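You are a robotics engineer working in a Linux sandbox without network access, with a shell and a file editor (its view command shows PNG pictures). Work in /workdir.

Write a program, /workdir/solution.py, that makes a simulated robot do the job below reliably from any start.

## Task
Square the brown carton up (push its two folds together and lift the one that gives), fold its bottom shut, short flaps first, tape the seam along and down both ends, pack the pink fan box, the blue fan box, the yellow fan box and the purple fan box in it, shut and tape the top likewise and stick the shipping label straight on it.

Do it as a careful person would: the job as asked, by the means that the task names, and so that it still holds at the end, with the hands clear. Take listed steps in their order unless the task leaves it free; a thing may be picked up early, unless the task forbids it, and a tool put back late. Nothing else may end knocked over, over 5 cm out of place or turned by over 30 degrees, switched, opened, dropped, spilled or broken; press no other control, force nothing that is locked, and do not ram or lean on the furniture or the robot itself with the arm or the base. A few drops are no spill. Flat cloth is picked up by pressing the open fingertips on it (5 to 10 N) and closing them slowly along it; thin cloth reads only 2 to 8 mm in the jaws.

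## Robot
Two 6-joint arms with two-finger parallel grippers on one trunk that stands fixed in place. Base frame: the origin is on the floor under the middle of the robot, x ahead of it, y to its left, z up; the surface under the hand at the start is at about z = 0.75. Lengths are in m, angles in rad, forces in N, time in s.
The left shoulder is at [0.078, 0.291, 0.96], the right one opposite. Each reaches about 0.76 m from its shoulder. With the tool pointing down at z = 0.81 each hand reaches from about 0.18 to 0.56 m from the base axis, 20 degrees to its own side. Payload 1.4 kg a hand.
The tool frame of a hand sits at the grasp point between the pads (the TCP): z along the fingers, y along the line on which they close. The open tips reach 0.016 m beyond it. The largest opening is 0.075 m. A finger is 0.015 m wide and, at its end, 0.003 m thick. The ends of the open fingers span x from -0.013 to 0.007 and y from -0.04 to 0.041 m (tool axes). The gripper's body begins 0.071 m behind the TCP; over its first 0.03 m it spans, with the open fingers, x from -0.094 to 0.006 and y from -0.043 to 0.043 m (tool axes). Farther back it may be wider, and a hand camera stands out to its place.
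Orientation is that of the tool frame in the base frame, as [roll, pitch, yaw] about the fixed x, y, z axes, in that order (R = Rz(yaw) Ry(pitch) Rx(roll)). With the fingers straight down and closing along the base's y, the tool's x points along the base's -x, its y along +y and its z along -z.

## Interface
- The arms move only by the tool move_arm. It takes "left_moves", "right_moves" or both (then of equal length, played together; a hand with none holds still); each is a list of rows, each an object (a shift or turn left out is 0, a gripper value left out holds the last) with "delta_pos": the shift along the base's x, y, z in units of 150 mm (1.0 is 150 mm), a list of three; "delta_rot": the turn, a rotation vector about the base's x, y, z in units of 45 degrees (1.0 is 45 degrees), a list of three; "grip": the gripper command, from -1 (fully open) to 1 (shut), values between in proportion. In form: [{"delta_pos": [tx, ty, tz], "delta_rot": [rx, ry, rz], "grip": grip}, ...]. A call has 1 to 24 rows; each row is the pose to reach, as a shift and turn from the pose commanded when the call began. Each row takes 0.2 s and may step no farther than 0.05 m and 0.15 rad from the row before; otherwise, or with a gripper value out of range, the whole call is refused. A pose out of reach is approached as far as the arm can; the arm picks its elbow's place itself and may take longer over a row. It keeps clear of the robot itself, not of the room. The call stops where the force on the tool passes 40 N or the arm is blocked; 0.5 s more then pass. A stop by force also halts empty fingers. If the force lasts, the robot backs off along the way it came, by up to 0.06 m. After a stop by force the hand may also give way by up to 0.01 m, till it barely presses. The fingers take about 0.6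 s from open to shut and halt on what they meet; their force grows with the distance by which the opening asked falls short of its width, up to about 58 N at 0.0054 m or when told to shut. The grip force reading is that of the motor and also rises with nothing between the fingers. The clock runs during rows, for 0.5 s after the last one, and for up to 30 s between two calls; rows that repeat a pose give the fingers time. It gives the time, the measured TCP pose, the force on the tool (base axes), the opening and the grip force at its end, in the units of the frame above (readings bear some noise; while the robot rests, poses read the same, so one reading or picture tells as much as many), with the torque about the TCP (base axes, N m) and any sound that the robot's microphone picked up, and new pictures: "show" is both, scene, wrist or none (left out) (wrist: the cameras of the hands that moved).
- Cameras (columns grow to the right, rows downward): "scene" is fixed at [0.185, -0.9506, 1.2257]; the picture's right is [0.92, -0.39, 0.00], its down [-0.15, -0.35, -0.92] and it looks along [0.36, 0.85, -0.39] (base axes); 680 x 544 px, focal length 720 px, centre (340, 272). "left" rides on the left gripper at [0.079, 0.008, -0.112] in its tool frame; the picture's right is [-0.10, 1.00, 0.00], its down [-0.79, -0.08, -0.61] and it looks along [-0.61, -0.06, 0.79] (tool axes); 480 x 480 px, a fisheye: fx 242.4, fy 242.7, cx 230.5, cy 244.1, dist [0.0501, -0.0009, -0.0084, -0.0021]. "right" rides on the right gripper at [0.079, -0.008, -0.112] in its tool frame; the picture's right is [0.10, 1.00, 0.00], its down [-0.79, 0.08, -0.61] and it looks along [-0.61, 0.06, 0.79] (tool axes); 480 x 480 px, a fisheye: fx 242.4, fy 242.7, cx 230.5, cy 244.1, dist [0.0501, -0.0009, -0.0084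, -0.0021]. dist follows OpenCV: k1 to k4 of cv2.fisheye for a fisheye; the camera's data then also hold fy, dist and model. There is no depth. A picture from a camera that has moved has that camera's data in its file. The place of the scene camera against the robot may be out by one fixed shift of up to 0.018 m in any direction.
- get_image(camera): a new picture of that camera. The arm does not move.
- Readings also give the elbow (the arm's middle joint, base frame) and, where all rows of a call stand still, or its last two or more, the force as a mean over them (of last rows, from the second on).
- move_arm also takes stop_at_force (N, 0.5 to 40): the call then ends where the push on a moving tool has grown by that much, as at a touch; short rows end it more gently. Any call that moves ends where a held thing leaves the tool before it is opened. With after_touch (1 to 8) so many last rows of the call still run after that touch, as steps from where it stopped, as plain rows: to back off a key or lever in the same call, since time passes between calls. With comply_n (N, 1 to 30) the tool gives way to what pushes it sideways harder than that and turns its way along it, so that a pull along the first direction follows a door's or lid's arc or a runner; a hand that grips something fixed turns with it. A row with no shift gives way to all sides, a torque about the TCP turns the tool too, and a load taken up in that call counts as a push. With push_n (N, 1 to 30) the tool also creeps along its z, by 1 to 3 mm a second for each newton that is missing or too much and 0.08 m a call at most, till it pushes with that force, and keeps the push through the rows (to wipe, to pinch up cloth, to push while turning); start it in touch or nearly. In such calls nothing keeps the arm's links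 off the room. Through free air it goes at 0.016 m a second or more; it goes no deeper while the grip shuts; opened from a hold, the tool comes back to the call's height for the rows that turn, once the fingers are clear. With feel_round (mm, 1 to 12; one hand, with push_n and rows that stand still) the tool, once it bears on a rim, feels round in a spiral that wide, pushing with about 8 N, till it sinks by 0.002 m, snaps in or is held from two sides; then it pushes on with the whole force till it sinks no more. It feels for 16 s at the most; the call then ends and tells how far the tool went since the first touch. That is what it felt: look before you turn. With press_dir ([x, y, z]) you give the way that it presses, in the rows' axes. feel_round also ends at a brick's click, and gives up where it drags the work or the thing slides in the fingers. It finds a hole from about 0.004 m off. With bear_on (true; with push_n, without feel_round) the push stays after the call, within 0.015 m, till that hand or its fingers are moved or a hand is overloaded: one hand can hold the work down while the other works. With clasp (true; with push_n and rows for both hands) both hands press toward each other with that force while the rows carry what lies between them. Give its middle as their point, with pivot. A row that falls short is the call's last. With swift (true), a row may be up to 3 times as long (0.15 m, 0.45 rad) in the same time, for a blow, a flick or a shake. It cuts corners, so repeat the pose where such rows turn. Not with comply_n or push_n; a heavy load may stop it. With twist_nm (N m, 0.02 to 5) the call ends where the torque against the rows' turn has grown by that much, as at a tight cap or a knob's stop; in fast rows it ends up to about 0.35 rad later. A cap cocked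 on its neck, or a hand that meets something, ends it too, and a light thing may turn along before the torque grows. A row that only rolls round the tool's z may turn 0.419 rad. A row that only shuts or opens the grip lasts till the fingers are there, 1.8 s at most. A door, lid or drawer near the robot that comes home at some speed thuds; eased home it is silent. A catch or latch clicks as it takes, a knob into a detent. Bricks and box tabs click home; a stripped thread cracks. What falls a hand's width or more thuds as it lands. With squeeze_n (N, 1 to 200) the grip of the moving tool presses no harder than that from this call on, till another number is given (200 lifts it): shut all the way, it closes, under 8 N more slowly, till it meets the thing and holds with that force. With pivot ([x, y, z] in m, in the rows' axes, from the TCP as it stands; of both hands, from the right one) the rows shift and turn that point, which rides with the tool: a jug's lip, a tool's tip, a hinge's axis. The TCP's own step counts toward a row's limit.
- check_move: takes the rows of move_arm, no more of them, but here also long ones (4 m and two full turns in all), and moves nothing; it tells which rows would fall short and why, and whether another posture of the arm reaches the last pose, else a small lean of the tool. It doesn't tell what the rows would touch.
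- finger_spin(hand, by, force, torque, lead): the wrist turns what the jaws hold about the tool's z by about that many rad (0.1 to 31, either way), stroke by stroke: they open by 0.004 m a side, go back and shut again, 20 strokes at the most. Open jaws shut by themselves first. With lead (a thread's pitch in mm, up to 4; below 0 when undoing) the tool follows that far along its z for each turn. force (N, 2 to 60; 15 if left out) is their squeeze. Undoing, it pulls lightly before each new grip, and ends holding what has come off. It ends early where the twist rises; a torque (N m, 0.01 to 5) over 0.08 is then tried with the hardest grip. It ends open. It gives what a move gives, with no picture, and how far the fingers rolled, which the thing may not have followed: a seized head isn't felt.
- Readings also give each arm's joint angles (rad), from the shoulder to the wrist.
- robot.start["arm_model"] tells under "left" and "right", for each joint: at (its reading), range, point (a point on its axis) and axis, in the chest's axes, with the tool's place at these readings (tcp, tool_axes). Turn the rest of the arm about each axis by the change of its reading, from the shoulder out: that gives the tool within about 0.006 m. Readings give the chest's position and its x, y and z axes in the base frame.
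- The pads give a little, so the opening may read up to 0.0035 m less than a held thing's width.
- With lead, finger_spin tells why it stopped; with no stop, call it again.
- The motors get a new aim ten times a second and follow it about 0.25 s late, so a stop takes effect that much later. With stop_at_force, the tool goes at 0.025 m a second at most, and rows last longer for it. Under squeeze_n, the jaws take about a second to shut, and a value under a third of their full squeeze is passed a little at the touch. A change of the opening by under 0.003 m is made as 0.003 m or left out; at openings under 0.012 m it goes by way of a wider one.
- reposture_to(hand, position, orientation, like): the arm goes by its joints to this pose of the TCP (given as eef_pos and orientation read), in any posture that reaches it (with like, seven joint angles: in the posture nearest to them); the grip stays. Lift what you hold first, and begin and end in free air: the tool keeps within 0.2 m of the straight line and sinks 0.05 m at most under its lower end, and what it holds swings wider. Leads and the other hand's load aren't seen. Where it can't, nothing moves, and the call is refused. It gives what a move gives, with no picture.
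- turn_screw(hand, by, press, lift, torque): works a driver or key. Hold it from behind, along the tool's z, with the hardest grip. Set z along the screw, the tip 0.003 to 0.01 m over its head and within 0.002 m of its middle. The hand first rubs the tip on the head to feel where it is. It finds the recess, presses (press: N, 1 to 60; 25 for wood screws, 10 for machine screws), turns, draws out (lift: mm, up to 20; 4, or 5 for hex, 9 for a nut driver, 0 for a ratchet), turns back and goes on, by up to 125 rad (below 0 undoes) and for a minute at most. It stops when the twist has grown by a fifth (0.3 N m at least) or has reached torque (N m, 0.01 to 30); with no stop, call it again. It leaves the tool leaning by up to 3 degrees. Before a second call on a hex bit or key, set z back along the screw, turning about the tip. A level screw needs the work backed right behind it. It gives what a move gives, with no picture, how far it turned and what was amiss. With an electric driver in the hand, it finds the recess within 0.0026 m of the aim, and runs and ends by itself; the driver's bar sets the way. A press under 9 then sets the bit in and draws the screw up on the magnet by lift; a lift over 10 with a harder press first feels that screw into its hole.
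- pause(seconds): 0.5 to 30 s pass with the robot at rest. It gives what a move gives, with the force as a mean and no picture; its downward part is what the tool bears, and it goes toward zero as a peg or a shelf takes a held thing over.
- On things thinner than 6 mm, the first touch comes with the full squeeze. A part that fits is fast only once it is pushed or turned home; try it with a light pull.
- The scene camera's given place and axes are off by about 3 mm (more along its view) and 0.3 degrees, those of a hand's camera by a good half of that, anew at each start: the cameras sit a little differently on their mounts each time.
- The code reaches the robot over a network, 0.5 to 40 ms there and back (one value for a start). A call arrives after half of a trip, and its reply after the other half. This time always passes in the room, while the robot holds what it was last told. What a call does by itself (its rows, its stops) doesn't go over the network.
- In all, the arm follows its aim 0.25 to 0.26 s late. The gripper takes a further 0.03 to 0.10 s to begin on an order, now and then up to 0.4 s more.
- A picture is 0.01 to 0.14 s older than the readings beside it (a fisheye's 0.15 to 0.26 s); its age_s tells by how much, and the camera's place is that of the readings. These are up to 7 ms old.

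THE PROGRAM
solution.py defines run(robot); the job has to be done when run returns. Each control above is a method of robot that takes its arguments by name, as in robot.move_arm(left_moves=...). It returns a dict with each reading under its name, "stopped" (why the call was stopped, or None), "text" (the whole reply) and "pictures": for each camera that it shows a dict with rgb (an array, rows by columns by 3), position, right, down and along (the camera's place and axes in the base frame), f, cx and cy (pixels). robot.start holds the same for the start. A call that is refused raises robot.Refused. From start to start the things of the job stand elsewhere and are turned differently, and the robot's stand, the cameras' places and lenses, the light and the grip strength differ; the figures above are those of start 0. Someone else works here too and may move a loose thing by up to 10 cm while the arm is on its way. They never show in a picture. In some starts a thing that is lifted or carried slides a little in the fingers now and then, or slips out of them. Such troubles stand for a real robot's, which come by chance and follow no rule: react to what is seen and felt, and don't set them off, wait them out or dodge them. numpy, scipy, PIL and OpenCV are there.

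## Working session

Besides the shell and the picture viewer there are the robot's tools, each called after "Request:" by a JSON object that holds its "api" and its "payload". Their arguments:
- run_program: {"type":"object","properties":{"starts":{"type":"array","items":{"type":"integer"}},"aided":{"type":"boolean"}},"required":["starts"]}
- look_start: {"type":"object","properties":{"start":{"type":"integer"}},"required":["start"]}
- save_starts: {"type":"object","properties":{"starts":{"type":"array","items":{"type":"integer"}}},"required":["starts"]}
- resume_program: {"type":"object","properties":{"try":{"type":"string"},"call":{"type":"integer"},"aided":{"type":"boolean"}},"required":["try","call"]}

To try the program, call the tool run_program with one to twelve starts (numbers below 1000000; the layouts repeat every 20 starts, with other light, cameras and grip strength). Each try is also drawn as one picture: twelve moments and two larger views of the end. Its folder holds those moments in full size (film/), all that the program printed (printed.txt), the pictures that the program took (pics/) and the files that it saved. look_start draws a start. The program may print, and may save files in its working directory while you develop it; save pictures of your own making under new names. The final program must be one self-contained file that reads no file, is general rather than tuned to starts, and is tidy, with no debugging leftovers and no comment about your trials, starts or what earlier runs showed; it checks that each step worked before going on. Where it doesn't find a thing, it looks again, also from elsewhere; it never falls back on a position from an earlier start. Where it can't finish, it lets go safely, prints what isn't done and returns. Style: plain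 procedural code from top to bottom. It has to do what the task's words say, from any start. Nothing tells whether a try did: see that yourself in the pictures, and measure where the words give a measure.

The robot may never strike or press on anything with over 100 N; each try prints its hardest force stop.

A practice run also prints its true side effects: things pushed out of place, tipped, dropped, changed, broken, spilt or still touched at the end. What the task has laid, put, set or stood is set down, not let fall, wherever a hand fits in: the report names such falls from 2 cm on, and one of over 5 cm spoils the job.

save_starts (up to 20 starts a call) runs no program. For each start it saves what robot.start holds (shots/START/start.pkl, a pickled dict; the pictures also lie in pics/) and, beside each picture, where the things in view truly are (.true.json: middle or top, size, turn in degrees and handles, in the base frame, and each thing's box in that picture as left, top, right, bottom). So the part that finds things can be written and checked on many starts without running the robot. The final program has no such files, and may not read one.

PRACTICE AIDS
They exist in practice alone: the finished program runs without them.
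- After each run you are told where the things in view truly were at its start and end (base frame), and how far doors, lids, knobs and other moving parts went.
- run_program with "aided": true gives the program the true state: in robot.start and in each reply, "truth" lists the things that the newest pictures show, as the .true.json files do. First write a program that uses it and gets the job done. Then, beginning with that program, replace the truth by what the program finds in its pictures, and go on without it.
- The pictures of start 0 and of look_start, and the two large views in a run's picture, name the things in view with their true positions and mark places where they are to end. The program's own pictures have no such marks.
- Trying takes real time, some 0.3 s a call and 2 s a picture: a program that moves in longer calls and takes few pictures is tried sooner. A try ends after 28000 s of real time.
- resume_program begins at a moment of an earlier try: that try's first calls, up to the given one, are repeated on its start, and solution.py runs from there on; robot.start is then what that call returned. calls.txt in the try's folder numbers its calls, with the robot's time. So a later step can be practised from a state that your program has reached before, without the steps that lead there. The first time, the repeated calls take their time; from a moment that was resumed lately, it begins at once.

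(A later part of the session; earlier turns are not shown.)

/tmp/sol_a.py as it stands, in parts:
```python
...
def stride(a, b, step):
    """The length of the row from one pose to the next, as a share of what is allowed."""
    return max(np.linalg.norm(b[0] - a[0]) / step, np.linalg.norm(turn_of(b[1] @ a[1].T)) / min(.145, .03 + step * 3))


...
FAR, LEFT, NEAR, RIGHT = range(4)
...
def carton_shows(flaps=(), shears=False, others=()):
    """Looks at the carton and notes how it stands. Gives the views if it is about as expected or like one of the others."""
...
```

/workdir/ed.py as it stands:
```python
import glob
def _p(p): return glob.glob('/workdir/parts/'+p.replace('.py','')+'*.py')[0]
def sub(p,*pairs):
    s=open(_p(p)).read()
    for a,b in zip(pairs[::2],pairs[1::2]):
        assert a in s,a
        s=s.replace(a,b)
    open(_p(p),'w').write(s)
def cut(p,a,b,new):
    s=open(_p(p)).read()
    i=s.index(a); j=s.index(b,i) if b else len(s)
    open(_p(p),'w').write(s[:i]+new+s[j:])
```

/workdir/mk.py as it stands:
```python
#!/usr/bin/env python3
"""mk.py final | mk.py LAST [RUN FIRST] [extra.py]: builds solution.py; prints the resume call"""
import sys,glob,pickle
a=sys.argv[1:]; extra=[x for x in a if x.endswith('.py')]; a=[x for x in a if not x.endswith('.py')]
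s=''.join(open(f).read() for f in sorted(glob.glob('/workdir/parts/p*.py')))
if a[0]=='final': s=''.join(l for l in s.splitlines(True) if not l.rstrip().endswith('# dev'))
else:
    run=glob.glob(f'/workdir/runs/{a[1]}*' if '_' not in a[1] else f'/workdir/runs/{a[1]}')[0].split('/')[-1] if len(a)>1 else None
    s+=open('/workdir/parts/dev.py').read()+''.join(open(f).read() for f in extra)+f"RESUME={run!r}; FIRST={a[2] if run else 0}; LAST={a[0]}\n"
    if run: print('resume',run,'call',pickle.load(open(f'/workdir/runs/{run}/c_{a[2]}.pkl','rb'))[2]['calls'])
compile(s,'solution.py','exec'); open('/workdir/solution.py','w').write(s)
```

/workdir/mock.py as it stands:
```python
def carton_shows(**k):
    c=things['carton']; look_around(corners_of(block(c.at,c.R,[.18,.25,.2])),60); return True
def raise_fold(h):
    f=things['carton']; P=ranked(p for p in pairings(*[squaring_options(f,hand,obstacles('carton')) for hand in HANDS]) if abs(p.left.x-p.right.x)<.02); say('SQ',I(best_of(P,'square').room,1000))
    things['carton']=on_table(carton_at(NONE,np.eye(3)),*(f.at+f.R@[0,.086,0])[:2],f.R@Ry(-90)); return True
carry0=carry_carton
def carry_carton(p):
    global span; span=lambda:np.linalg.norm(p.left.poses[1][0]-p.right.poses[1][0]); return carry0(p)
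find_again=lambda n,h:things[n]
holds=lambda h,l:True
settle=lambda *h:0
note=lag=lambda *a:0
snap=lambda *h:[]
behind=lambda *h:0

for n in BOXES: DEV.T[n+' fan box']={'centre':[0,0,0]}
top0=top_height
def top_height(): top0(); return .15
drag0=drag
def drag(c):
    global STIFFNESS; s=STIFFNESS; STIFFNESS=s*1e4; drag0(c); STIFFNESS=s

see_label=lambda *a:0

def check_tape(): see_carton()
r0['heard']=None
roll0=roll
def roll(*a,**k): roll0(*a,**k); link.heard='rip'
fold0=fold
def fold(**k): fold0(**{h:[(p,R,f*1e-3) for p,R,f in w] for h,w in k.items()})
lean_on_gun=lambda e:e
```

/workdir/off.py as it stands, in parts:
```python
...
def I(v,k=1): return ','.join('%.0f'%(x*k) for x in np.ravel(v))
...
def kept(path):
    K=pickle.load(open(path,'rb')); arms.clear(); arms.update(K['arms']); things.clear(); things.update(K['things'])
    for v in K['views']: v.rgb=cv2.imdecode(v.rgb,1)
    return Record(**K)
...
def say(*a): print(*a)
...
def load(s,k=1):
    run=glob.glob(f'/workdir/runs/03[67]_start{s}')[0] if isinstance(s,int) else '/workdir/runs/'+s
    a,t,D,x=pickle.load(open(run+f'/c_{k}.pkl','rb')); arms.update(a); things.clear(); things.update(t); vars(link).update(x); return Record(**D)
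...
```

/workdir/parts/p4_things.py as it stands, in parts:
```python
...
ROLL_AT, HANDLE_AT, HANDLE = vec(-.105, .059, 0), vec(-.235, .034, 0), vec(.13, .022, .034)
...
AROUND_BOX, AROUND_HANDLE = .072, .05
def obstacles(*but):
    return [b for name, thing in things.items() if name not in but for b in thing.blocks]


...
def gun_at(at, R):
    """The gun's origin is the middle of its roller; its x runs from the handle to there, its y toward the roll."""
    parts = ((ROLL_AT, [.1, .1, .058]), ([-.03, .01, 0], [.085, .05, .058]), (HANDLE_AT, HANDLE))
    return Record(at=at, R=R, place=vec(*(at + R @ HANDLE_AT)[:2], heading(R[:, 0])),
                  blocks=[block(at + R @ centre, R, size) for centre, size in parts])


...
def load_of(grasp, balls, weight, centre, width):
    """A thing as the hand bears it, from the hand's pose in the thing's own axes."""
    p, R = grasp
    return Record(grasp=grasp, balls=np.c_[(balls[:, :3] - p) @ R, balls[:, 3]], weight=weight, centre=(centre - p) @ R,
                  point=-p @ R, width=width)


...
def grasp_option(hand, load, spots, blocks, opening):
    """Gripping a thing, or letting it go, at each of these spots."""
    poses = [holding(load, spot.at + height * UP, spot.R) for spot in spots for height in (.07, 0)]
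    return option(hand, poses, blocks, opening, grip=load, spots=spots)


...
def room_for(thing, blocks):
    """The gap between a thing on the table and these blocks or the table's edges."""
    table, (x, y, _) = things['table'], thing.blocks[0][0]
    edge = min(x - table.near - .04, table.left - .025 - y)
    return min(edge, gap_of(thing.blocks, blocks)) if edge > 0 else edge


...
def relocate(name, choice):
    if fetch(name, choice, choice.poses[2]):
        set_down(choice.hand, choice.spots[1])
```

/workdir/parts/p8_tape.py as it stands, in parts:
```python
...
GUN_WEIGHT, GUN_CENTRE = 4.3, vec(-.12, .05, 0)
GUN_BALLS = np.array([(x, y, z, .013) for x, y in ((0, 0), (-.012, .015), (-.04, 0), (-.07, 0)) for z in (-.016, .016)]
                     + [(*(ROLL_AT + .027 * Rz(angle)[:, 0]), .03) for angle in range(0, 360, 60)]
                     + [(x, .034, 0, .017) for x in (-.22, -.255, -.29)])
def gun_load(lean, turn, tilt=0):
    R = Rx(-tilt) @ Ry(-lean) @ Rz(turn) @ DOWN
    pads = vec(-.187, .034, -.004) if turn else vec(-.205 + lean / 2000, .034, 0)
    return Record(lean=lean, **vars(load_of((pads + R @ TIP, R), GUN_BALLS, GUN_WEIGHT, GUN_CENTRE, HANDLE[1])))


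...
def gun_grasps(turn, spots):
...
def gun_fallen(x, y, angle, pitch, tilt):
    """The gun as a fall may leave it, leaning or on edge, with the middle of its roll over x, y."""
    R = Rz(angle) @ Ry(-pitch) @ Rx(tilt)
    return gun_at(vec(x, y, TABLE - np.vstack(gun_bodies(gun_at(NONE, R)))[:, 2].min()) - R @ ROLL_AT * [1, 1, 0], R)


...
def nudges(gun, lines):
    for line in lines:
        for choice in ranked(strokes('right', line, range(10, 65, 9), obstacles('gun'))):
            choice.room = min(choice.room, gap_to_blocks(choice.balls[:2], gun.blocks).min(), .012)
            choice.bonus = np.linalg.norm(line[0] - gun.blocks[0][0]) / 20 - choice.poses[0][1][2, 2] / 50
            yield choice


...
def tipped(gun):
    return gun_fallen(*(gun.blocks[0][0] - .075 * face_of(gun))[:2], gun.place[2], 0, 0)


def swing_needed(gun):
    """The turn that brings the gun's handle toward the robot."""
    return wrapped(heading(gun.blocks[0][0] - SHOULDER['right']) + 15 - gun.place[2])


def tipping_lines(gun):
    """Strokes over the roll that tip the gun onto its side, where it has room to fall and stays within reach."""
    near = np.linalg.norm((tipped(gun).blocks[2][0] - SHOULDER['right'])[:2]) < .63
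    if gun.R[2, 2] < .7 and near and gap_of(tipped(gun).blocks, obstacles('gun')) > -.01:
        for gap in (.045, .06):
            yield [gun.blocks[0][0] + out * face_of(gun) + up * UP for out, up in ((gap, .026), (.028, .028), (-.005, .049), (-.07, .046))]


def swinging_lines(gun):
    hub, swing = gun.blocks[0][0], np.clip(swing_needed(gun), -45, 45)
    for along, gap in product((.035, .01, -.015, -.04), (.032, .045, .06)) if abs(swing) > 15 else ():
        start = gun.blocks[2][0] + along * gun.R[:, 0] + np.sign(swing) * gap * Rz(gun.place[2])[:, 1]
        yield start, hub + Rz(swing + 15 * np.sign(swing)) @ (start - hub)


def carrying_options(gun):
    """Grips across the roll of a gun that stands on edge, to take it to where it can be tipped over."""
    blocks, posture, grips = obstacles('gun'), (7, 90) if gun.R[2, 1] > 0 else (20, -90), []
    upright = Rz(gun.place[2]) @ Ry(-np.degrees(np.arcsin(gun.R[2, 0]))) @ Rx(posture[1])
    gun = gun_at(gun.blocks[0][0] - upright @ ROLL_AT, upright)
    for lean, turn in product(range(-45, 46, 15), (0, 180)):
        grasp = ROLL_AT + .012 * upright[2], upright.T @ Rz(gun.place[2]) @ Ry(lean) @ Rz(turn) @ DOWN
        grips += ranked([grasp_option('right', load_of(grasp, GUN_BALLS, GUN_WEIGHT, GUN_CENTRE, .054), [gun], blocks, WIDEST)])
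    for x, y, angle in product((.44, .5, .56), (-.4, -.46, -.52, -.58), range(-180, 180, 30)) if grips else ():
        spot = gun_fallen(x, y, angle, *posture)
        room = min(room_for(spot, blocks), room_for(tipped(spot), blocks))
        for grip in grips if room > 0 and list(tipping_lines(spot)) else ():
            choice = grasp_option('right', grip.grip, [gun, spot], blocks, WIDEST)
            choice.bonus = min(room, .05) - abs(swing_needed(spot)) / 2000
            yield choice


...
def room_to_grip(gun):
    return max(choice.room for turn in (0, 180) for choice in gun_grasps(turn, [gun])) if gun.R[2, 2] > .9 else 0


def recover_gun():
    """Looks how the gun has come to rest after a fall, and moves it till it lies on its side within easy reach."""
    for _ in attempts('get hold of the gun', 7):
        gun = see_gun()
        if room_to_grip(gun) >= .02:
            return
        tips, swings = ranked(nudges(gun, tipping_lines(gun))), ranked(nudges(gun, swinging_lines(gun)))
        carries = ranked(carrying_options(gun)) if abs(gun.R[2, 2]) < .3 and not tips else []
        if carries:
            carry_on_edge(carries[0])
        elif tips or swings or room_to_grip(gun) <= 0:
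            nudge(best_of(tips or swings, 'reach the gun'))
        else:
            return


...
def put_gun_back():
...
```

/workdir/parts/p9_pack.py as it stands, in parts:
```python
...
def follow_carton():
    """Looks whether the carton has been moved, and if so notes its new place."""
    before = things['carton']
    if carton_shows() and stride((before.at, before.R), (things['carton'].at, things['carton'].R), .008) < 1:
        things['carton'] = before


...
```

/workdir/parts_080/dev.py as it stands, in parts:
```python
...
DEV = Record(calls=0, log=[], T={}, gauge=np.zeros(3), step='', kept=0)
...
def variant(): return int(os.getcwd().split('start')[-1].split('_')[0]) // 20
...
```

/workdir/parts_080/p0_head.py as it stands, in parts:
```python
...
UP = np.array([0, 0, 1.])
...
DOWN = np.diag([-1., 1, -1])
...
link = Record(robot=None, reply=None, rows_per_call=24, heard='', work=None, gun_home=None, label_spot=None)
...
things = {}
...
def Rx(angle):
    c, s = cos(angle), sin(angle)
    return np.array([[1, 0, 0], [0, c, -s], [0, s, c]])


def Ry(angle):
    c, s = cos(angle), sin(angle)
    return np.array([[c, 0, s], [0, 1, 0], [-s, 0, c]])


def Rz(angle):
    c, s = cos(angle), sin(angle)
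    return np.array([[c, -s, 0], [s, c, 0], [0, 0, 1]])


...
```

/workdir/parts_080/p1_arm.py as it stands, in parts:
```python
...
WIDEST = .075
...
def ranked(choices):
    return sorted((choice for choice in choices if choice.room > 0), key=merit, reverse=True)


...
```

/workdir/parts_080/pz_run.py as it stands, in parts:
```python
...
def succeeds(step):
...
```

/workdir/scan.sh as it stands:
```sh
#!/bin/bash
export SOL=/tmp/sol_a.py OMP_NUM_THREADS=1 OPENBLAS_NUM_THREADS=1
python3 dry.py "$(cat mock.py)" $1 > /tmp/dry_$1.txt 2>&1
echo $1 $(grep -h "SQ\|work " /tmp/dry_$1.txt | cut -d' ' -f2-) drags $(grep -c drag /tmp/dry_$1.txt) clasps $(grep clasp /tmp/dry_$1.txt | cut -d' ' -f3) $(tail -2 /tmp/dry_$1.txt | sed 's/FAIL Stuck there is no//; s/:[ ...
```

```bash
cd /workdir; cat > e11.py <<'E'
from ed import *
sub('p8','''    for lean, turn in product(range(-45, 46, 15), (0, 180)):
        grasp = ROLL_AT + .012 * upright[2], upright.T @ Rz(gun.place[2]) @ Ry(lean) @ Rz(turn) @ DOWN
        grips += ranked([grasp_option('right', load_of(grasp, GUN_BALLS, GUN_WEIGHT, GUN_CENTRE, .054), [gun], blocks, WIDEST)])
''','''    for cant in (0, 9, -9):
        for lean, turn in () if grips else product(range(-54, 55, 18), (0, 180)):
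            grasp = ROLL_AT + .02 * upright[2], upright.T @ Rz(gun.place[2]) @ Rx(cant) @ Ry(lean) @ Rz(turn) @ DOWN
            grips += ranked([grasp_option('right', load_of(grasp, GUN_BALLS, GUN_WEIGHT, GUN_CENTRE, .056), [gun], blocks, WIDEST)])
''')
E
python3 e11.py; cat > e8.py <<'E'
from off import *
load('074_start214',12)
g=things['gun']=pickle.load(open('/tmp/g254.pkl','rb'))
for dy in (0,-.01,-.02):
  g2=gun_at(g.at+[0,dy,0],g.R)
  t=time.time(); C=ranked(carrying_options(g2)); print(len(C),time.time()-t)
  for c in C[:2]: print(c.room,c.bonus,c.spots[1].place,c.spots[1].blocks[0][0],c.poses[1][1][:,2], len(ranked(nudges(c.spots[1],tipping_lines(c.spots[1])))), room_to_grip(tipped(c.spots[1])))
E
python3 e8.py
cat > x_edge.py <<'E'
def gun_truth(tag):
    link.robot.get_image(camera='scene'); t = DEV.T.get('red tape gun', {})
    say('TRUE', tag, {k: (np.round(v, 3).tolist() if not isinstance(v, str) else v) for k, v in t.items() if k in ('centre', 'yaw', 'tilt', 'handles', 'foot_top_z')})
def edge_test():
    gun = things['gun']; post = ((7, 90), (20, -90))[variant() % 3 == 2]; C = []
    for x, y, a, lean in product((.56, .6, .64, .68), (-.4, -.45, -.5, -.55), range(-90, 61, 15), (25, 5)):
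        s = gun_fallen(x, y, a, *post)
        if room_for(s, obstacles('gun')) < .01: continue
        c = grasp_option('right', gun_load(lean, 0, 14 * np.sign(post[1])), [gun, gun_at(s.at + .012 * UP, s.R)], obstacles('gun'), AROUND_HANDLE)
        c.bonus = -.05 * len(list(tipping_lines(s))); C.append(c)
    for c in ranked(C):
        if ranked(carrying_options(c.spots[1])): break
    say('edge', post, I(c.spots[1].place * [1000, 1000, 1]), c.bonus)
    for _ in range(3):
        if things['gun'].R[2, 2] > .9: relocate('gun', c)
    gun_truth('placed')
    recover_gun()
    gun_truth('recovered')
    put_gun_back()
    gun_truth('back')
def carry_out(step): return succeeds(step)
STEPS = (STEPS[0], ('edge', edge_test))
E
./mk.py 1 x_edge.py
```

```text
16 0.47243332862854004
0.002079563846940173 -0.016578170149585326 [   0.563   -0.351 -120.   ] [ 0.5   -0.46   0.811] [ 0.577 -0.567 -0.588] 130 -0.010976024458368424
0.002079563846940173 -0.027727246723310645 [   0.503   -0.351 -120.   ] [ 0.44  -0.46   0.811] [ 0.577 -0.567 -0.588] 164 0.024099826043064602
16 0.4320216178894043
0.002079563846940062 -0.016578170149585326 [   0.563   -0.351 -120.   ] [ 0.5   -0.46   0.811] [ 0.577 -0.567 -0.588] 130 -0.010976024458368424
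0.002079563846940062 -0.027727246723310645 [   0.503   -0.351 -120.   ] [ 0.44  -0.46   0.811] [ 0.577 -0.567 -0.588] 164 0.024099826043064602
16 0.41011619567871094
0.002079563846939951 -0.016578170149585326 [   0.563   -0.351 -120.   ] [ 0.5   -0.46   0.811] [ 0.577 -0.567 -0.588] 130 -0.010976024458368424
0.002079563846939951 -0.027727246723310645 [   0.503   -0.351 -120.   ] [ 0.44  -0.46   0.811] [ 0.577 -0.567 -0.588] 164 0.024099826043064602
```

```bash
cd /workdir; cat > e11.py <<'E'
from ed import *
sub('p8','''        for grip in grips if room > 0 and list(tipping_lines(spot)) else ():
            choice = grasp_option('right', grip.grip, [gun, spot], blocks, WIDEST)
            choice.bonus = min(room, .05) - abs(swing_needed(spot)) / 2000
            yield choice
''','''        if room > 0 and list(tipping_lines(spot)):
            bonus = min(room, .04) + 2 * min(room_to_grip(tipped(spot)), .03) - abs(swing_needed(spot)) / 3000
            for grip in grips:
                choice = grasp_option('right', grip.grip, [gun, spot], blocks, WIDEST)
                choice.bonus = bonus
                yield choice
''')
E
python3 e11.py; python3 e8.py; ./mk.py 1 x_edge.py
```

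```text
16 1.0661675930023193
0.002079563846940173 0.039166796333165624 [   0.503   -0.351 -120.   ] [ 0.44  -0.46   0.811] [ 0.577 -0.567 -0.588] 164 0.024099826043064602
0.002079563846940173 -0.00512315652127731 [   0.563   -0.291 -120.   ] [ 0.5   -0.4    0.811] [ 0.577 -0.567 -0.588] 131 0.00531291509851609
16 1.0709128379821777
0.002079563846940062 0.039166796333165624 [   0.503   -0.351 -120.   ] [ 0.44  -0.46   0.811] [ 0.577 -0.567 -0.588] 164 0.024099826043064602
0.002079563846940062 -0.00512315652127731 [   0.563   -0.291 -120.   ] [ 0.5   -0.4    0.811] [ 0.577 -0.567 -0.588] 131 0.00531291509851609
16 1.048900842666626
0.002079563846939951 0.039166796333165624 [   0.503   -0.351 -120.   ] [ 0.44  -0.46   0.811] [ 0.577 -0.567 -0.588] 164 0.024099826043064602
0.002079563846939951 -0.00512315652127731 [   0.563   -0.291 -120.   ] [ 0.5   -0.4    0.811] [ 0.577 -0.567 -0.588] 131 0.00531291509851609
```

Request:
{"api": "run_program", "payload": {"starts": [14,33,50,66,108], "aided": true}}

```text
start 14: the program ran to its end; ended at 250 s after 105 calls; force stops 0; side effects: none; picture: runs/083_start14/film.png
truly, at the start (base frame, m): brown carton middle [0.472, -0.019, 0.752], turned -83.0 degrees; pink fan box middle [0.435, 0.195, 0.77], turned 2.0 degrees; brown carton inside top [0.428, -0.024, 0.838], turned -83.0 degrees; blue fan box middle [0.435, 0.285, 0.77], turned -3.0 degrees; yellow fan box middle [0.69, 0.085, 0.77], turned -109.0 degrees; purple fan box middle [0.594, 0.232, 0.77], turned 20.0 degrees; shipping label middle [0.73, -0.28, 0.825], turned -90.0 degrees; brown carton left bottom flap middle [0.378, 0.005, 0.759], turned to 0.0 degrees (shut 90.0, open 0.0); brown carton left wall middle [0.468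, 0.016, 0.759], turned to 2.0 degrees (shut 90.0, open 0.0); brown carton front bottom flap middle [0.379, -0.03, 0.752], turned to 0.0 degrees (shut 90.0, open 0.0); red tape gun middle [0.509, -0.426, 0.779], turned 10.0 degrees; small pink plug middle [0.375, -0.664, 0.754], turned 0.0 degrees; brown carton back bottom flap middle [0.399, -0.199, 0.762], turned to 0.0 degrees (shut 90.0, open 0.0); small black plug middle [0.419, -0.664, 0.754], turned 0.0 degrees; brown carton left top flap middle [0.557, 0.027, 0.759], turned to 0.0 degrees (shut 90.0, open 0.0); small white plug middle [0.463, -0.664, 0.754], turned 0.0 degrees
truly, at the end (base frame, m): brown carton middle [0.468, -0.018, 0.752], turned -82.0 degrees; pink fan box middle [0.435, 0.195, 0.77], turned 2.0 degrees; brown carton inside top [0.424, -0.024, 0.839], turned -82.0 degrees; blue fan box middle [0.435, 0.285, 0.77], turned -3.0 degrees; yellow fan box middle [0.69, 0.085, 0.77], turned -109.0 degrees; purple fan box middle [0.594, 0.232, 0.77], turned 20.0 degrees; shipping label middle [0.73, -0.28, 0.825], turned -90.0 degrees; red tape gun middle [0.503, -0.427, 0.779], turned 12.0 degrees; small white plug middle [0.463, -0.664, 0.754], turned 0.0 degrees; small black plug middle [0.419, -0.664, 0.754], turned 0.0 degrees; small purple plug middle [0.507, -0.664, 0.754], turned 0.0 degrees; small pink plug middle [0.375, -0.664, 0.754], turned 0.0 degrees; brown carton right bottom flap middle [0.406, -0.233, 0.755], turned to 0.2 degrees (shut 90.0, open 0.0); brown carton right wall middle [0.495, -0.222, 0.755], turned to 2.0 degrees (shut 90.0, open 0.0); brown carton back bottom flap middle [0.398, -0.199, 0.762], turned to 0.1 degrees (shut 90.0, open 0.0); brown carton back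 wall middle [0.491, -0.187, 0.762], turned to 178.0 degrees (shut 90.0, open 0.0)
truly, parts that move: brown carton left bottom flap turns from 90 (shut) to 0 (open) degrees: 0 at the start, 0 to 0.2 on the way, 0.2 at the end; brown carton left wall turns from 90 (shut) to 0 (open) degrees: 2 at the start, 2 to 2 on the way, 2 at the end; brown carton front bottom flap turns from 90 (shut) to 0 (open) degrees: 0 at the start, -0.1 to 0 on the way, -0.1 at the end; brown carton back bottom flap turns from 90 (shut) to 0 (open) degrees: 0 at the start, 0 to 0.1 on the way, 0.1 at the end; brown carton left top flap turns from 90 (shut) to 0 (open) degrees: 0 at the start, 0 to 0 on the way, -0 at the end; brown carton back wall turns from 90 (shut) to 0 (open) degrees: 178 at the start, 178 to 178 on the way, 178 at the end; brown carton front top flap turns from 90 (shut) to 0 (open) degrees: 0 at the start, 0 to 0.4 on the way, 0.4 at the end; brown carton back top flap turns from 90 (shut) to 0 (open) degrees: 0 at the start, 0 to 0.4 on the way, 0.4 at the end

start 33: the program ran to its end; ended at 317 s after 145 calls; force stops 0; side effects: none; picture: runs/083_start33/film.png
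truly, at the start (base frame, m): brown carton middle [0.343, -0.151, 0.752], turned -102.0 degrees; pink fan box middle [0.369, 0.044, 0.77], turned -9.0 degrees; brown carton inside top [0.299, -0.142, 0.838], turned -102.0 degrees; blue fan box middle [0.404, 0.143, 0.77], turned -7.0 degrees; yellow fan box middle [0.589, -0.082, 0.77], turned -64.0 degrees; purple fan box middle [0.556, 0.098, 0.77], turned 167.0 degrees; shipping label middle [0.64, -0.422, 0.825], turned -95.0 degrees; brown carton back wall middle [0.308, -0.317, 0.762], turned to 178.0 degrees (shut 90.0, open 0.0); brown carton back bottom flap middle [0.216, -0.298, 0.762], turned to 0.0 degrees (shut 90.0, open 0.0); brown carton back top flap middle [0.4, -0.336, 0.762], turned to 0.0 degrees (shut 90.0, open 0.0); brown carton right wall middle [0.301, -0.352, 0.755], turned to 2.0 degrees (shut 90.0, open 0.0); brown carton left wall middle [0.35, -0.117, 0.759], turned to 2.0 degrees (shut 90.0, open 0.0); brown carton front bottom flap middle [0.251, -0.132, 0.752], turned to 0.0 degrees (shut 90.0, open 0.0); brown carton right bottom flap middle [0.213, -0.333, 0.755], turned to -0.0 degrees (shut 90.0, open 0.0); brown carton front top flap middle [0.434, -0.17, 0.752], turned to 0.0 degrees (shut 90.0, open 0.0); brown carton left bottom flap middle [0.262, -0.098, 0.759], turned to 0.0 degrees (shut 90.0, open 0.0)
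truly, at the end (base frame, m): pink fan box middle [0.369, 0.044, 0.77], turned -9.0 degrees; brown carton inside top [0.299, -0.142, 0.838], turned -102.0 degrees; blue fan box middle [0.404, 0.143, 0.77], turned -7.0 degrees; yellow fan box middle [0.589, -0.082, 0.77], turned -64.0 degrees; purple fan box middle [0.556, 0.098, 0.77], turned 167.0 degrees; shipping label middle [0.64, -0.423, 0.825], turned -95.0 degrees; red tape gun middle [0.404, -0.539, 0.779], turned 0.0 degrees; brown carton right top flap middle [0.389, -0.37, 0.755], turned to -0.0 degrees (shut 90.0, open 0.0); brown carton right wall middle [0.301, -0.352, 0.755], turned to 2.0 degrees (shut 90.0, open 0.0); brown carton back top flap middle [0.4, -0.336, 0.762], turned to 0.0 degrees (shut 90.0, open 0.0); brown carton back wall middle [0.308, -0.317, 0.762], turned to 178.0 degrees (shut 90.0, open 0.0); brown carton right bottom flap middle [0.213, -0.333, 0.755], turned to -0.0 degrees (shut 90.0, open 0.0); small white plug middle [0.363, -0.814, 0.754], turned 0.0 degrees; small black plug middle [0.319, -0.814, 0.754], turned 0.0 degrees; small purple plug middle [0.407, -0.814, 0.754], turned 0.0 degrees; small pink plug middle [0.275, -0.814, 0.754], turned 0.0 degrees
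truly, parts that move: brown carton back wall turns from 90 (shut) to 0 (open) degrees: 178 at the start, 178 to 178 on the way, 178 at the end; brown carton back bottom flap turns from 90 (shut) to 0 (open) degrees: 0 at the start, 0 to 0 on the way, 0 at the end; brown carton back top flap turns from 90 (shut) to 0 (open) degrees: 0 at the start, 0 to 0 on the way, 0 at the end; brown carton right wall turns from 90 (shut) to 0 (open) degrees: 2 at the start, 2 to 2 on the way, 2 at the end; brown carton left wall turns from 90 (shut) to 0 (open) degrees: 2 at the start, 2 to 2 on the way, 2 at the end; brown carton front bottom flap turns from 90 (shut) to 0 (open) degrees: 0 at the start, 0 to 0 on the way, 0 at the end; brown carton right bottom flap turns from 90 (shut) to 0 (open) degrees: -0 at the start, -0 to -0 on the way, -0 at the end; brown carton front top flap turns from 90 (shut) to 0 (open) degrees: 0 at the start, 0 to 0 on the way, 0 at the end

start 50: the program ran to its end; ended at 245 s after 110 calls; force stops 0; side effects: none; picture: runs/083_start50/film.png
truly, at the start (base frame, m): brown carton middle [0.421, -0.031, 0.752], turned -96.0 degrees; pink fan box middle [0.337, 0.195, 0.77], turned 4.0 degrees; brown carton inside top [0.376, -0.027, 0.838], turned -96.0 degrees; blue fan box middle [0.51, 0.236, 0.77], turned 23.0 degrees; yellow fan box middle [0.634, 0.054, 0.77], turned -28.0 degrees; purple fan box middle [0.65, 0.192, 0.77], turned 79.0 degrees; shipping label middle [0.716, -0.307, 0.825], turned -120.0 degrees; brown carton front bottom flap middle [0.327, -0.022, 0.752], turned to 0.0 degrees (shut 90.0, open 0.0); brown carton left bottom flap middle [0.335, 0.013, 0.759], turned to 0.0 degrees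 (shut 90.0, open 0.0); brown carton back bottom flap middle [0.31, -0.191, 0.762], turned to 0.0 degrees (shut 90.0, open 0.0); brown carton left wall middle [0.424, 0.004, 0.759], turned to 2.0 degrees (shut 90.0, open 0.0); brown carton back wall middle [0.404, -0.2, 0.762], turned to 178.0 degrees (shut 90.0, open 0.0); brown carton right bottom flap middle [0.311, -0.226, 0.755], turned to -0.0 degrees (shut 90.0, open 0.0); brown carton front top flap middle [0.514, -0.04, 0.752], turned to 0.0 degrees (shut 90.0, open 0.0); brown carton left top flap middle [0.514, -0.005, 0.759], turned to 0.0 degrees (shut 90.0, open 0.0); brown carton back top flap middle [0.497, -0.209, 0.762], turned to 0.0 degrees (shut 90.0, open 0.0)
truly, at the end (base frame, m): brown carton middle [0.421, -0.031, 0.752], turned -96.0 degrees; pink fan box middle [0.337, 0.195, 0.77], turned 4.0 degrees; brown carton inside top [0.376, -0.027, 0.838], turned -96.0 degrees; blue fan box middle [0.51, 0.236, 0.77], turned 23.0 degrees; yellow fan box middle [0.634, 0.054, 0.77], turned -28.0 degrees; purple fan box middle [0.65, 0.192, 0.77], turned 79.0 degrees; shipping label middle [0.716, -0.307, 0.825], turned -120.0 degrees; red tape gun middle [0.471, -0.438, 0.779], turned -1.0 degrees; small white plug middle [0.413, -0.664, 0.754], turned 0.0 degrees; small purple plug middle [0.457, -0.664, 0.754], turned 0.0 degrees; small black plug middle [0.369, -0.664, 0.754], turned 0.0 degrees; brown carton right wall middle [0.4, -0.235, 0.755], turned to 2.0 degrees (shut 90.0, open 0.0); brown carton right top flap middle [0.49, -0.244, 0.755], turned to -0.0 degrees (shut 90.0, open 0.0); small pink plug middle [0.325, -0.664, 0.754], turned 0.0 degrees; brown carton back wall middle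 [0.404, -0.2, 0.762], turned to 178.0 degrees (shut 90.0, open 0.0); brown carton right bottom flap middle [0.311, -0.226, 0.755], turned to -0.0 degrees (shut 90.0, open 0.0)
truly, parts that move: brown carton front bottom flap turns from 90 (shut) to 0 (open) degrees: 0 at the start, 0 to 0 on the way, 0 at the end; brown carton left bottom flap turns from 90 (shut) to 0 (open) degrees: 0 at the start, 0 to 0 on the way, 0 at the end; brown carton back bottom flap turns from 90 (shut) to 0 (open) degrees: 0 at the start, 0 to 0 on the way, 0 at the end; brown carton left wall turns from 90 (shut) to 0 (open) degrees: 2 at the start, 2 to 2 on the way, 2 at the end; brown carton back wall turns from 90 (shut) to 0 (open) degrees: 178 at the start, 178 to 178 on the way, 178 at the end; brown carton right bottom flap turns from 90 (shut) to 0 (open) degrees: -0 at the start, -0 to -0 on the way, -0 at the end; brown carton front top flap turns from 90 (shut) to 0 (open) degrees: 0 at the start, 0 to 0 on the way, 0 at the end; brown carton left top flap turns from 90 (shut) to 0 (open) degrees: 0 at the start, 0 to 0 on the way, 0 at the end

start 66: the program ran to its end; ended at 195 s after 76 calls; force stops 0; side effects: none; picture: runs/083_start66/film.png
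truly, at the start (base frame, m): brown carton middle [0.337, -0.079, 0.752], turned -85.0 degrees; pink fan box middle [0.331, 0.144, 0.77], turned -5.0 degrees; brown carton inside top [0.292, -0.082, 0.838], turned -85.0 degrees; blue fan box middle [0.328, 0.228, 0.77], turned -10.0 degrees; yellow fan box middle [0.494, 0.123, 0.77], turned -4.0 degrees; purple fan box middle [0.477, 0.219, 0.77], turned -3.0 degrees; shipping label middle [0.64, -0.327, 0.825], turned -85.0 degrees; brown carton left wall middle [0.334, -0.044, 0.759], turned to 2.0 degrees (shut 90.0, open 0.0); brown carton front bottom flap middle [0.243, -0.086, 0.752], turned to 0.0 degrees (shut 90.0, open 0.0); brown carton left bottom flap middle [0.244, -0.051, 0.759], turned to 0.0 degrees (shut 90.0, open 0.0); brown carton back wall middle [0.351, -0.248, 0.762], turned to 178.0 degrees (shut 90.0, open 0.0); brown carton back bottom flap middle [0.257, -0.256, 0.762], turned to 0.0 degrees (shut 90.0, open 0.0); brown carton front top flap middle [0.43, -0.071, 0.752], turned to 0.0 degrees (shut 90.0, open 0.0); brown carton left top flap middle [0.423, -0.036, 0.759], turned to 0.0 degrees (shut 90.0, open 0.0); brown carton back top flap middle [0.444, -0.24, 0.762], turned to 0.0 degrees (shut 90.0, open 0.0); red tape gun middle [0.399, -0.455, 0.779], turned 17.0 degrees
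truly, at the end (base frame, m): pink fan box middle [0.331, 0.144, 0.77], turned -5.0 degrees; brown carton inside top [0.292, -0.082, 0.838], turned -85.0 degrees; blue fan box middle [0.328, 0.228, 0.77], turned -10.0 degrees; yellow fan box middle [0.494, 0.123, 0.77], turned -4.0 degrees; purple fan box middle [0.477, 0.219, 0.77], turned -3.0 degrees; shipping label middle [0.64, -0.327, 0.825], turned -85.0 degrees; label feeder middle [0.666, -0.325, 0.787], turned -85.0 degrees; red tape gun middle [0.652, -0.437, 0.779], turned -51.0 degrees; brown carton back top flap middle [0.444, -0.24, 0.762], turned to 0.0 degrees (shut 90.0, open 0.0); brown carton back wall middle [0.351, -0.248, 0.762], turned to 178.0 degrees (shut 90.0, open 0.0); white test fan middle [0.548, -0.71, 0.804], turned -180.0 degrees; brown carton back bottom flap middle [0.257, -0.256, 0.762], turned to 0.0 degrees (shut 90.0, open 0.0); brown carton front top flap middle [0.43, -0.071, 0.752], turned to 0.0 degrees (shut 90.0, open 0.0)
truly, parts that move: brown carton left wall turns from 90 (shut) to 0 (open) degrees: 2 at the start, 2 to 2 on the way, 2 at the end; brown carton front bottom flap turns from 90 (shut) to 0 (open) degrees: 0 at the start, 0 to 0 on the way, 0 at the end; brown carton left bottom flap turns from 90 (shut) to 0 (open) degrees: 0 at the start, 0 to 0 on the way, 0 at the end; brown carton back wall turns from 90 (shut) to 0 (open) degrees: 178 at the start, 178 to 178 on the way, 178 at the end; brown carton back bottom flap turns from 90 (shut) to 0 (open) degrees: 0 at the start, 0 to 0 on the way, 0 at the end; brown carton front top flap turns from 90 (shut) to 0 (open) degrees: 0 at the start, 0 to 0 on the way, 0 at the end; brown carton left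 top flap turns from 90 (shut) to 0 (open) degrees: 0 at the start, 0 to 0 on the way, 0 at the end; brown carton back top flap turns from 90 (shut) to 0 (open) degrees: 0 at the start, 0 to 0 on the way, 0 at the end
A move was refused: row 1 steps farther than a row can; nothing moved
Trouble: there is no room to reach the gun

start 108: the program ran to its end; ended at 204 s after 91 calls; force stops 0; side effects: none; picture: runs/083_start108/film.png
truly, at the start (base frame, m): brown carton middle [0.349, -0.012, 0.752], turned -78.0 degrees; pink fan box middle [0.429, 0.198, 0.77], turned -18.0 degrees; brown carton inside top [0.305, -0.021, 0.838], turned -78.0 degrees; blue fan box middle [0.363, 0.296, 0.77], turned -176.0 degrees; yellow fan box middle [0.627, 0.143, 0.77], turned -168.0 degrees; purple fan box middle [0.585, 0.262, 0.77], turned 5.0 degrees; shipping label middle [0.737, -0.292, 0.825], turned -122.0 degrees; brown carton left bottom flap middle [0.254, 0.003, 0.759], turned to 0.0 degrees (shut 90.0, open 0.0); brown carton front bottom flap middle [0.257, -0.032, 0.752], turned to 0.0 degrees (shut 90.0, open 0.0); brown carton left wall middle [0.342, 0.022, 0.759], turned to 2.0 degrees (shut 90.0, open 0.0); brown carton back bottom flap middle [0.293, -0.198, 0.762], turned to 0.0 degrees (shut 90.0, open 0.0); brown carton back wall middle [0.385, -0.178, 0.762], turned to 178.0 degrees (shut 90.0, open 0.0); brown carton left top flap middle [0.429, 0.042, 0.759], turned to 0.0 degrees (shut 90.0, open 0.0); brown carton right bottom flap middle [0.305, -0.231, 0.755], turned to -0.0 degrees (shut 90.0, open 0.0); brown carton front top flap middle [0.441, 0.008, 0.752], turned to 0.0 degrees (shut 90.0, open 0.0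); brown carton right wall middle [0.393, -0.212, 0.755], turned to 2.0 degrees (shut 90.0, open 0.0)
truly, at the end (base frame, m): brown carton middle [0.349, -0.012, 0.752], turned -78.0 degrees; pink fan box middle [0.429, 0.198, 0.77], turned -18.0 degrees; brown carton inside top [0.305, -0.021, 0.838], turned -78.0 degrees; blue fan box middle [0.363, 0.296, 0.77], turned -176.0 degrees; yellow fan box middle [0.627, 0.143, 0.77], turned -168.0 degrees; purple fan box middle [0.585, 0.262, 0.77], turned 5.0 degrees; shipping label middle [0.737, -0.292, 0.825], turned -122.0 degrees; red tape gun middle [0.46, -0.469, 0.779], turned 4.0 degrees; small white plug middle [0.413, -0.664, 0.754], turned 0.0 degrees; small purple plug middle [0.457, -0.664, 0.754], turned 0.0 degrees; small black plug middle [0.369, -0.664, 0.754], turned 0.0 degrees; small pink plug middle [0.325, -0.664, 0.754], turned 0.0 degrees; white test fan middle [0.598, -0.66, 0.804], turned -180.0 degrees; brown carton right wall middle [0.393, -0.212, 0.755], turned to 2.0 degrees (shut 90.0, open 0.0); brown carton right bottom flap middle [0.305, -0.231, 0.755], turned to -0.0 degrees (shut 90.0, open 0.0); brown carton right top flap middle [0.481, -0.193, 0.755], turned to -0.0 degrees (shut 90.0, open 0.0)
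truly, parts that move: brown carton left bottom flap turns from 90 (shut) to 0 (open) degrees: 0 at the start, 0 to 0 on the way, 0 at the end; brown carton front bottom flap turns from 90 (shut) to 0 (open) degrees: 0 at the start, 0 to 0 on the way, 0 at the end; brown carton left wall turns from 90 (shut) to 0 (open) degrees: 2 at the start, 2 to 2 on the way, 2 at the end; brown carton back bottom flap turns from 90 (shut) to 0 (open) degrees: 0 at the start, 0 to 0 on the way, 0 at the end; brown carton back wall turns from 90 (shut) to 0 (open) degrees: 178 at the start, 178 to 178 on the way, 178 at the end; brown carton left top flap turns from 90 (shut) to 0 (open) degrees: 0 at the start, 0 to 0 on the way, 0 at the end; brown carton right bottom flap turns from 90 (shut) to 0 (open) degrees: -0 at the start, -0 to -0 on the way, -0 at the end; brown carton front top flap turns from 90 (shut) to 0 (open) degrees: 0 at the start, 0 to 0 on the way, 0 at the end
```

```bash
cd /workdir; for d in runs/083_*; do echo $d; cut -c1-200 $d/dev.txt; done
```

```text
runs/083_start108
#0 == 0 survey t=0
#49 == 1 edge_test t=137
#49 edge (20, -90) 509,-500,0 -0.0
#52 again gun 1 0.87 4,2,-1
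#55 pick gun -0,1,-1 0,-0,0 26
#60 down gun 509,-500,0 -2,0,-1 -4,-0,-2
#64 TRUE placed {'centre': [0.587, -0.498, 0.828], 'yaw': 1.0, 'tilt': 78, 'foot_top_z': [0.716, 0.939], 'handles': [[0.504, -0.503, 0.873]]}
#66 fallen 478,-563,2 479,-564,3 2,4,85 6645,6741
#68 fallen 475,-548,-4 477,-550,-3 0,-3,87 15471,15615
#70 fallen 475,-549,-4 476,-551,-3 -0,-4,86 22585,22642
#71 TRUE recovered {'centre': [0.555, -0.543, 0.781], 'yaw': -3.0, 'tilt': 4, 'foot_top_z': [0.747, 0.814], 'handles': [[0.461, -0.555, 0.782]]}
#76 again gun 1 0.89 1,-0,3
#79 pick gun 0,-1,1 -0,0,-1 11
#86 down gun 389,-489,4 2,-1,7 -1,-0,-3
#90 again gun 1 0.90 -6,1,1
#91 TRUE back {'centre': [0.46, -0.469, 0.779], 'yaw': 4.0, 'tilt': 0, 'foot_top_z': [0.75, 0.808], 'handles': [[0.368, -0.492, 0.779]]}
#91 END t=203
runs/083_start14
#0 == 0 survey t=0
#49 == 1 edge_test t=141
#49 edge (7, 90) 478,-367,-15 -0.0
#52 again gun 1 0.91 3,7,-2
#56 pick gun -0,0,-0 0,0,1 12
#61 down gun 478,-367,-15 -1,-1,-0 -1,-1,-4
#65 TRUE placed {'centre': [0.573, -0.371, 0.838], 'yaw': -10.0, 'tilt': 54, 'foot_top_z': [0.743, 0.933], 'handles': [[0.478, -0.365, 0.842]]}
#69 fallen 493,-308,-7 492,-308,-8 -1,5,85 7520,7609
#71 fallen 492,-311,-7 491,-309,-8 -1,4,85 18367,18593
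#73 fallen 491,-310,-7 491,-308,-8 -1,4,85 26238,26578
#79 nudge 459,-246,779 459,-356,779 17,2,-98 5,6,7 2,1,1
#82 fallen 491,-367,7 493,-369,8 1,-1,89 6795,6862
#84 fallen 492,-370,8 495,-374,10 2,-0,88 15669,15820
#86 fallen 493,-371,9 495,-371,9 -0,2,88 22013,22021
#87 TRUE recovered {'centre': [0.581, -0.336, 0.78], 'yaw': 8.0, 'tilt': 2, 'foot_top_z': [0.748, 0.813], 'handles': [[0.49, -0.365, 0.779]]}
#90 again gun 1 0.92 3,3,-0
#94 pick gun -0,-0,-1 -2,0,0 26
#100 down gun 422,-467,12 1,-1,7 -1,-0,-4
#104 again gun 1 0.92 -3,2,1
#105 TRUE back {'centre': [0.503, -0.427, 0.779], 'yaw': 12.0, 'tilt': 0, 'foot_top_z': [0.75, 0.808], 'handles': [[0.416, -0.464, 0.779]]}
#105 END t=250
runs/083_start33
#0 == 0 survey t=0
#49 == 1 edge_test t=139
#49 edge (7, 90) 511,-461,-45 -0.0
#54 again gun 1 0.88 2,1,0
#57 pick gun 0,-1,1 0,-0,1 15
#63 down gun 511,-461,-45 -1,1,-2 -0,1,-4
#67 TRUE placed {'centre': [0.592, -0.513, 0.829], 'yaw': -41.0, 'tilt': 40, 'foot_top_z': [0.744, 0.913], 'handles': [[0.513, -0.461, 0.832]]}
#69 fallen 498,-474,-58 494,-464,-61 10,76,-10 6044,6491
#71 fallen 501,-467,-66 503,-464,-63 7,83,0 9962,13483
#73 fallen 502,-468,-63 501,-464,-63 7,83,-0 15713,20703
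#80 nudge 505,-604,837 621,-544,857 39,-26,-88 -1,-2,6 -5,1,-1
#83 fallen 507,-468,-57 509,-465,-57 10,77,-9 2673,3096
#85 fallen 509,-468,-57 509,-462,-55 7,82,-4 6476,8200
#87 fallen 509,-463,-61 512,-461,-57 7,83,-0 9750,13740
#95 pick gun -2,-1,-3 -1,1,0 36
#101 down gun 374,-580,0 1,-1,9 -0,1,-3
#107 fallen 367,-576,-8 362,-578,-1 4,86,0 856,1528
#109 fallen 365,-574,-23 370,-579,-4 7,81,6 2702,3717
#111 fallen 365,-573,-20 367,-578,-5 7,78,9 5890,8314
#117 nudge 487,-644,839 500,-514,859 25,-20,-95 0,1,-6 2,-0,-0
#120 fallen 365,-536,14 366,-538,14 5,-9,80 8398,8564
#122 fallen 367,-537,14 369,-538,15 1,-0,89 17610,17793
#124 fallen 367,-539,15 367,-540,15 4,-4,84 22422,22703
#125 TRUE recovered {'centre': [0.456, -0.499, 0.779], 'yaw': 13.0, 'tilt': 0, 'foot_top_z': [0.75, 0.808], 'handles': [[0.369, -0.537, 0.779]]}
#130 again gun 1 0.93 4,3,-0
#134 pick gun 1,0,-0 -0,-0,0 32
#140 down gun 312,-556,-0 0,-2,4 -0,-1,-3
#144 again gun 1 0.94 1,-0,1
#145 TRUE back {'centre': [0.404, -0.539, 0.779], 'yaw': 0.0, 'tilt': 0, 'foot_top_z': [0.75, 0.808], 'handles': [[0.311, -0.556, 0.779]]}
#145 END t=317
runs/083_start50
#0 == 0 survey t=0
#49 == 1 edge_test t=143
#49 edge (20, -90) 509,-500,0 -0.0
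#54 again gun 1 0.89 4,2,-1
#59 pick gun -1,1,-1 -0,1,1 26
#65 down gun 509,-500,0 1,-2,-2 -3,0,-2
#69 TRUE placed {'centre': [0.572, -0.509, 0.825], 'yaw': -4.0, 'tilt': 57, 'foot_top_z': [0.718, 0.933], 'handles': [[0.486, -0.512, 0.865]]}
#71 fallen 474,-609,12 461,-571,-3 -10,-4,79 6243,6321
#73 fallen 475,-610,13 468,-596,6 -7,-7,80 12670,12692
#75 fallen 472,-605,11 473,-608,13 2,-8,81 20783,20861
#81 nudge 441,-656,779 412,-546,779 13,-12,-98 1,-3,-2 1,-2,0
#84 fallen 462,-535,-9 461,-535,-9 -1,-6,84 4976,5084
#86 fallen 460,-537,-8 461,-536,-9 0,-2,88 12531,12664
#89 fallen 462,-538,-7 462,-537,-8 2,-4,86 20856,21006
#90 TRUE recovered {'centre': [0.535, -0.531, 0.779], 'yaw': -8.0, 'tilt': 0, 'foot_top_z': [0.75, 0.808], 'handles': [[0.44, -0.534, 0.779]]}
#95 again gun 1 0.89 -3,2,-0
#98 pick gun -0,-1,1 -0,-0,1 23
#105 down gun 399,-456,-0 0,0,6 1,-0,-3
#109 again gun 1 0.88 3,2,1
#110 TRUE back {'centre': [0.471, -0.438, 0.779], 'yaw': -1.0, 'tilt': 0, 'foot_top_z': [0.75, 0.808], 'handles': [[0.377, -0.454, 0.779]]}
#110 END t=244
runs/083_start66
#0 == 0 survey t=0
#49 == 1 edge_test t=140
#49 edge (7, 90) 537,-391,-60 -0.0
#52 again gun 1 0.92 0,5,-1
#57 pick gun -0,-2,1 -1,-1,4 15
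#65 down gun 537,-391,-60 1,2,2 -3,1,-2
#65 !! REFUSED row 1 steps farther than a row can; nothing moved
#69 TRUE placed {'centre': [0.652, -0.437, 0.779], 'yaw': -51.0, 'tilt': 0, 'foot_top_z': [0.75, 0.808], 'handles': [[0.579, -0.376, 0.779]]}
#71 fallen 552,-375,-48 538,-385,-43 -4,-11,79 7447,7504
#73 fallen 563,-379,-49 562,-379,-49 1,-1,89 13234,13471
#75 fallen 565,-379,-50 564,-378,-50 2,-3,86 17970,18270
#75 TROUBLE there is no room to reach the gun edge_test:2586 recover_gun:1898
#75 FAIL
#75 END t=195
```

```bash
cd /workdir; cat > e8.py <<'E'
from off import *
K=kept(sorted(glob.glob('runs/083_start66/k*fallen.pkl'))[-1])
gun=things['gun']; print(gun.place, things['label'].place, swing_needed(gun), [round(c.room,3) for t in (0,180) for c in gun_grasps(t,[gun])])
hub, swing = gun.blocks[0][0], np.clip(swing_needed(gun), -45, 45)
for along, gap in product((-.015,-.04,-.052,-.06), (.026,.032, .045)):
    start = gun.blocks[2][0] + along * gun.R[:, 0] + np.sign(swing) * gap * Rz(gun.place[2])[:, 1]
    L=ranked(nudges(gun,[(start, hub + Rz(swing + 15 * np.sign(swing)) @ (start - hub))])); print(along,gap,start,len(L),L and L[0].room)
E
python3 e8.py
```

```text
[  0.563  -0.379 -48.951] [ 0.62  -0.326  5.317] 49.123724004592304 [np.float64(-0.019), np.float64(-0.074), np.float64(-0.048), np.float64(-0.049)]
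-0.015 0.026 [ 0.573 -0.351  0.779] 0 []
-0.015 0.032 [ 0.577 -0.347  0.779] 0 []
-0.015 0.045 [ 0.587 -0.338  0.779] 0 []
-0.04 0.026 [ 0.556 -0.332  0.779] 4 0.000761064624896203
-0.04 0.032 [ 0.561 -0.328  0.779] 4 0.001367164342456653
-0.04 0.045 [ 0.571 -0.319  0.779] 1 9.309770765420205e-05
-0.052 0.026 [ 0.548 -0.323  0.779] 13 0.00483755346021483
-0.052 0.032 [ 0.553 -0.319  0.779] 18 0.0018250655942516807
-0.052 0.045 [ 0.563 -0.31   0.779] 2 9.309770765442409e-05
-0.06 0.026 [ 0.543 -0.317  0.779] 21 0.0056308609561783836
-0.06 0.032 [ 0.548 -0.313  0.779] 35 0.005641610519614446
-0.06 0.045 [ 0.557 -0.304  0.779] 13 0.0009464233103264634
```

```bash
cd /workdir; cat > e11.py <<'E'
from ed import *
sub('p8','''def swinging_lines(gun):
    hub, swing = gun.blocks[0][0], np.clip(swing_needed(gun), -45, 45)
    for along, gap in product((.035, .01, -.015, -.04), (.032, .045, .06)) if abs(swing) > 15 else ():
''','''def swinging_lines(gun, places, gaps):
    """Strokes against these places along the handle, which begin this far beside it."""
    hub, swing = gun.blocks[0][0], np.clip(swing_needed(gun), -45, 45)
    for along, gap in product(places, gaps) if abs(swing) > 15 else ():
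''','''        tips, swings = ranked(nudges(gun, tipping_lines(gun))), ranked(nudges(gun, swinging_lines(gun)))
''','''        tips = ranked(nudges(gun, tipping_lines(gun)))
        swings = (ranked(nudges(gun, swinging_lines(gun, (.035, .01, -.015, -.04), (.032, .045, .06))))
                  or ranked(nudges(gun, swinging_lines(gun, (-.04, -.052), (.026, .032)))))
''')
sub('p9','''    if carton_shows() and stride((before.at, before.R), (things['carton'].at, things['carton'].R), .008) < 1:
''','''    carton_shows(flaps=(FAR, NEAR))
    if stride((before.at, before.R), (things['carton'].at, things['carton'].R), .008) < 1:
''')
E
python3 e11.py; ./mk.py 15; cp solution.py /tmp/sol_a.py; (time (echo 1 3 | timeout 280 xargs -P2 -n1 ./scan.sh)) 2>&1 | tail -5; for n in 1 3; do grep -E "TROUBLE|FAIL|END" /tmp/dry_$n.txt; done; ./mk.py final; python3 -m pyflakes solution.py 2>/dev/null | head
```

```text
1 work 37,-16,32 -16,6,116,70,21 SQ 11 drags 0 clasps 32 30 12 10 15 15 10 #508 END t=1114

real	1m54.061s
user	3m5.639s
sys	0m7.885s
#508 END t=1114
#507 END t=1094
```

```bash
cd /workdir; cat > e8.py <<'E'
from off import *
# z-lag at the lowering into the carton in earlier dev runs: lowest reading before settle vs after
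import re
out=[]
for d in sorted(glob.glob('runs/07[4-9]_start*'))[-16:]:
    try: L=pickle.load(open(d+'/log.pkl','rb')); T=open(d+'/dev.txt').read()
    except Exception: continue
    by={r['call']:r for r in L}
    for m in re.finditer(r'#(\d+) in ',T):
        n=int(m.group(1)); z=[by[k]['right_eef_pos'][2] for k in range(n-5,n) if k in by and 'right_eef_pos' in by[k]]
        low=[a for a in z if a<z[-1]+.03]
        out.append(round((low[0]-low[-1])*1000))
print(out)
E
python3 e8.py
```

```text
[1, 3, 5, 5, 4, 2, 3, 3, 2, 3, 4, 5, 6, 2, 2, 6, -1, 1, 5, 3, 3, 3, 3, 0, 2, 3, 4, 1, 2, 4, 2, 1, 2, 3, 2, 2]
```

```bash
cd /workdir; ./mk.py final; cp solution.py final_084.py; grep -c "" solution.py; grep -n "# dev\|DEV\|say(\|note(\|keep(\|lag(\|open(" solution.py
```

```text
2461
```

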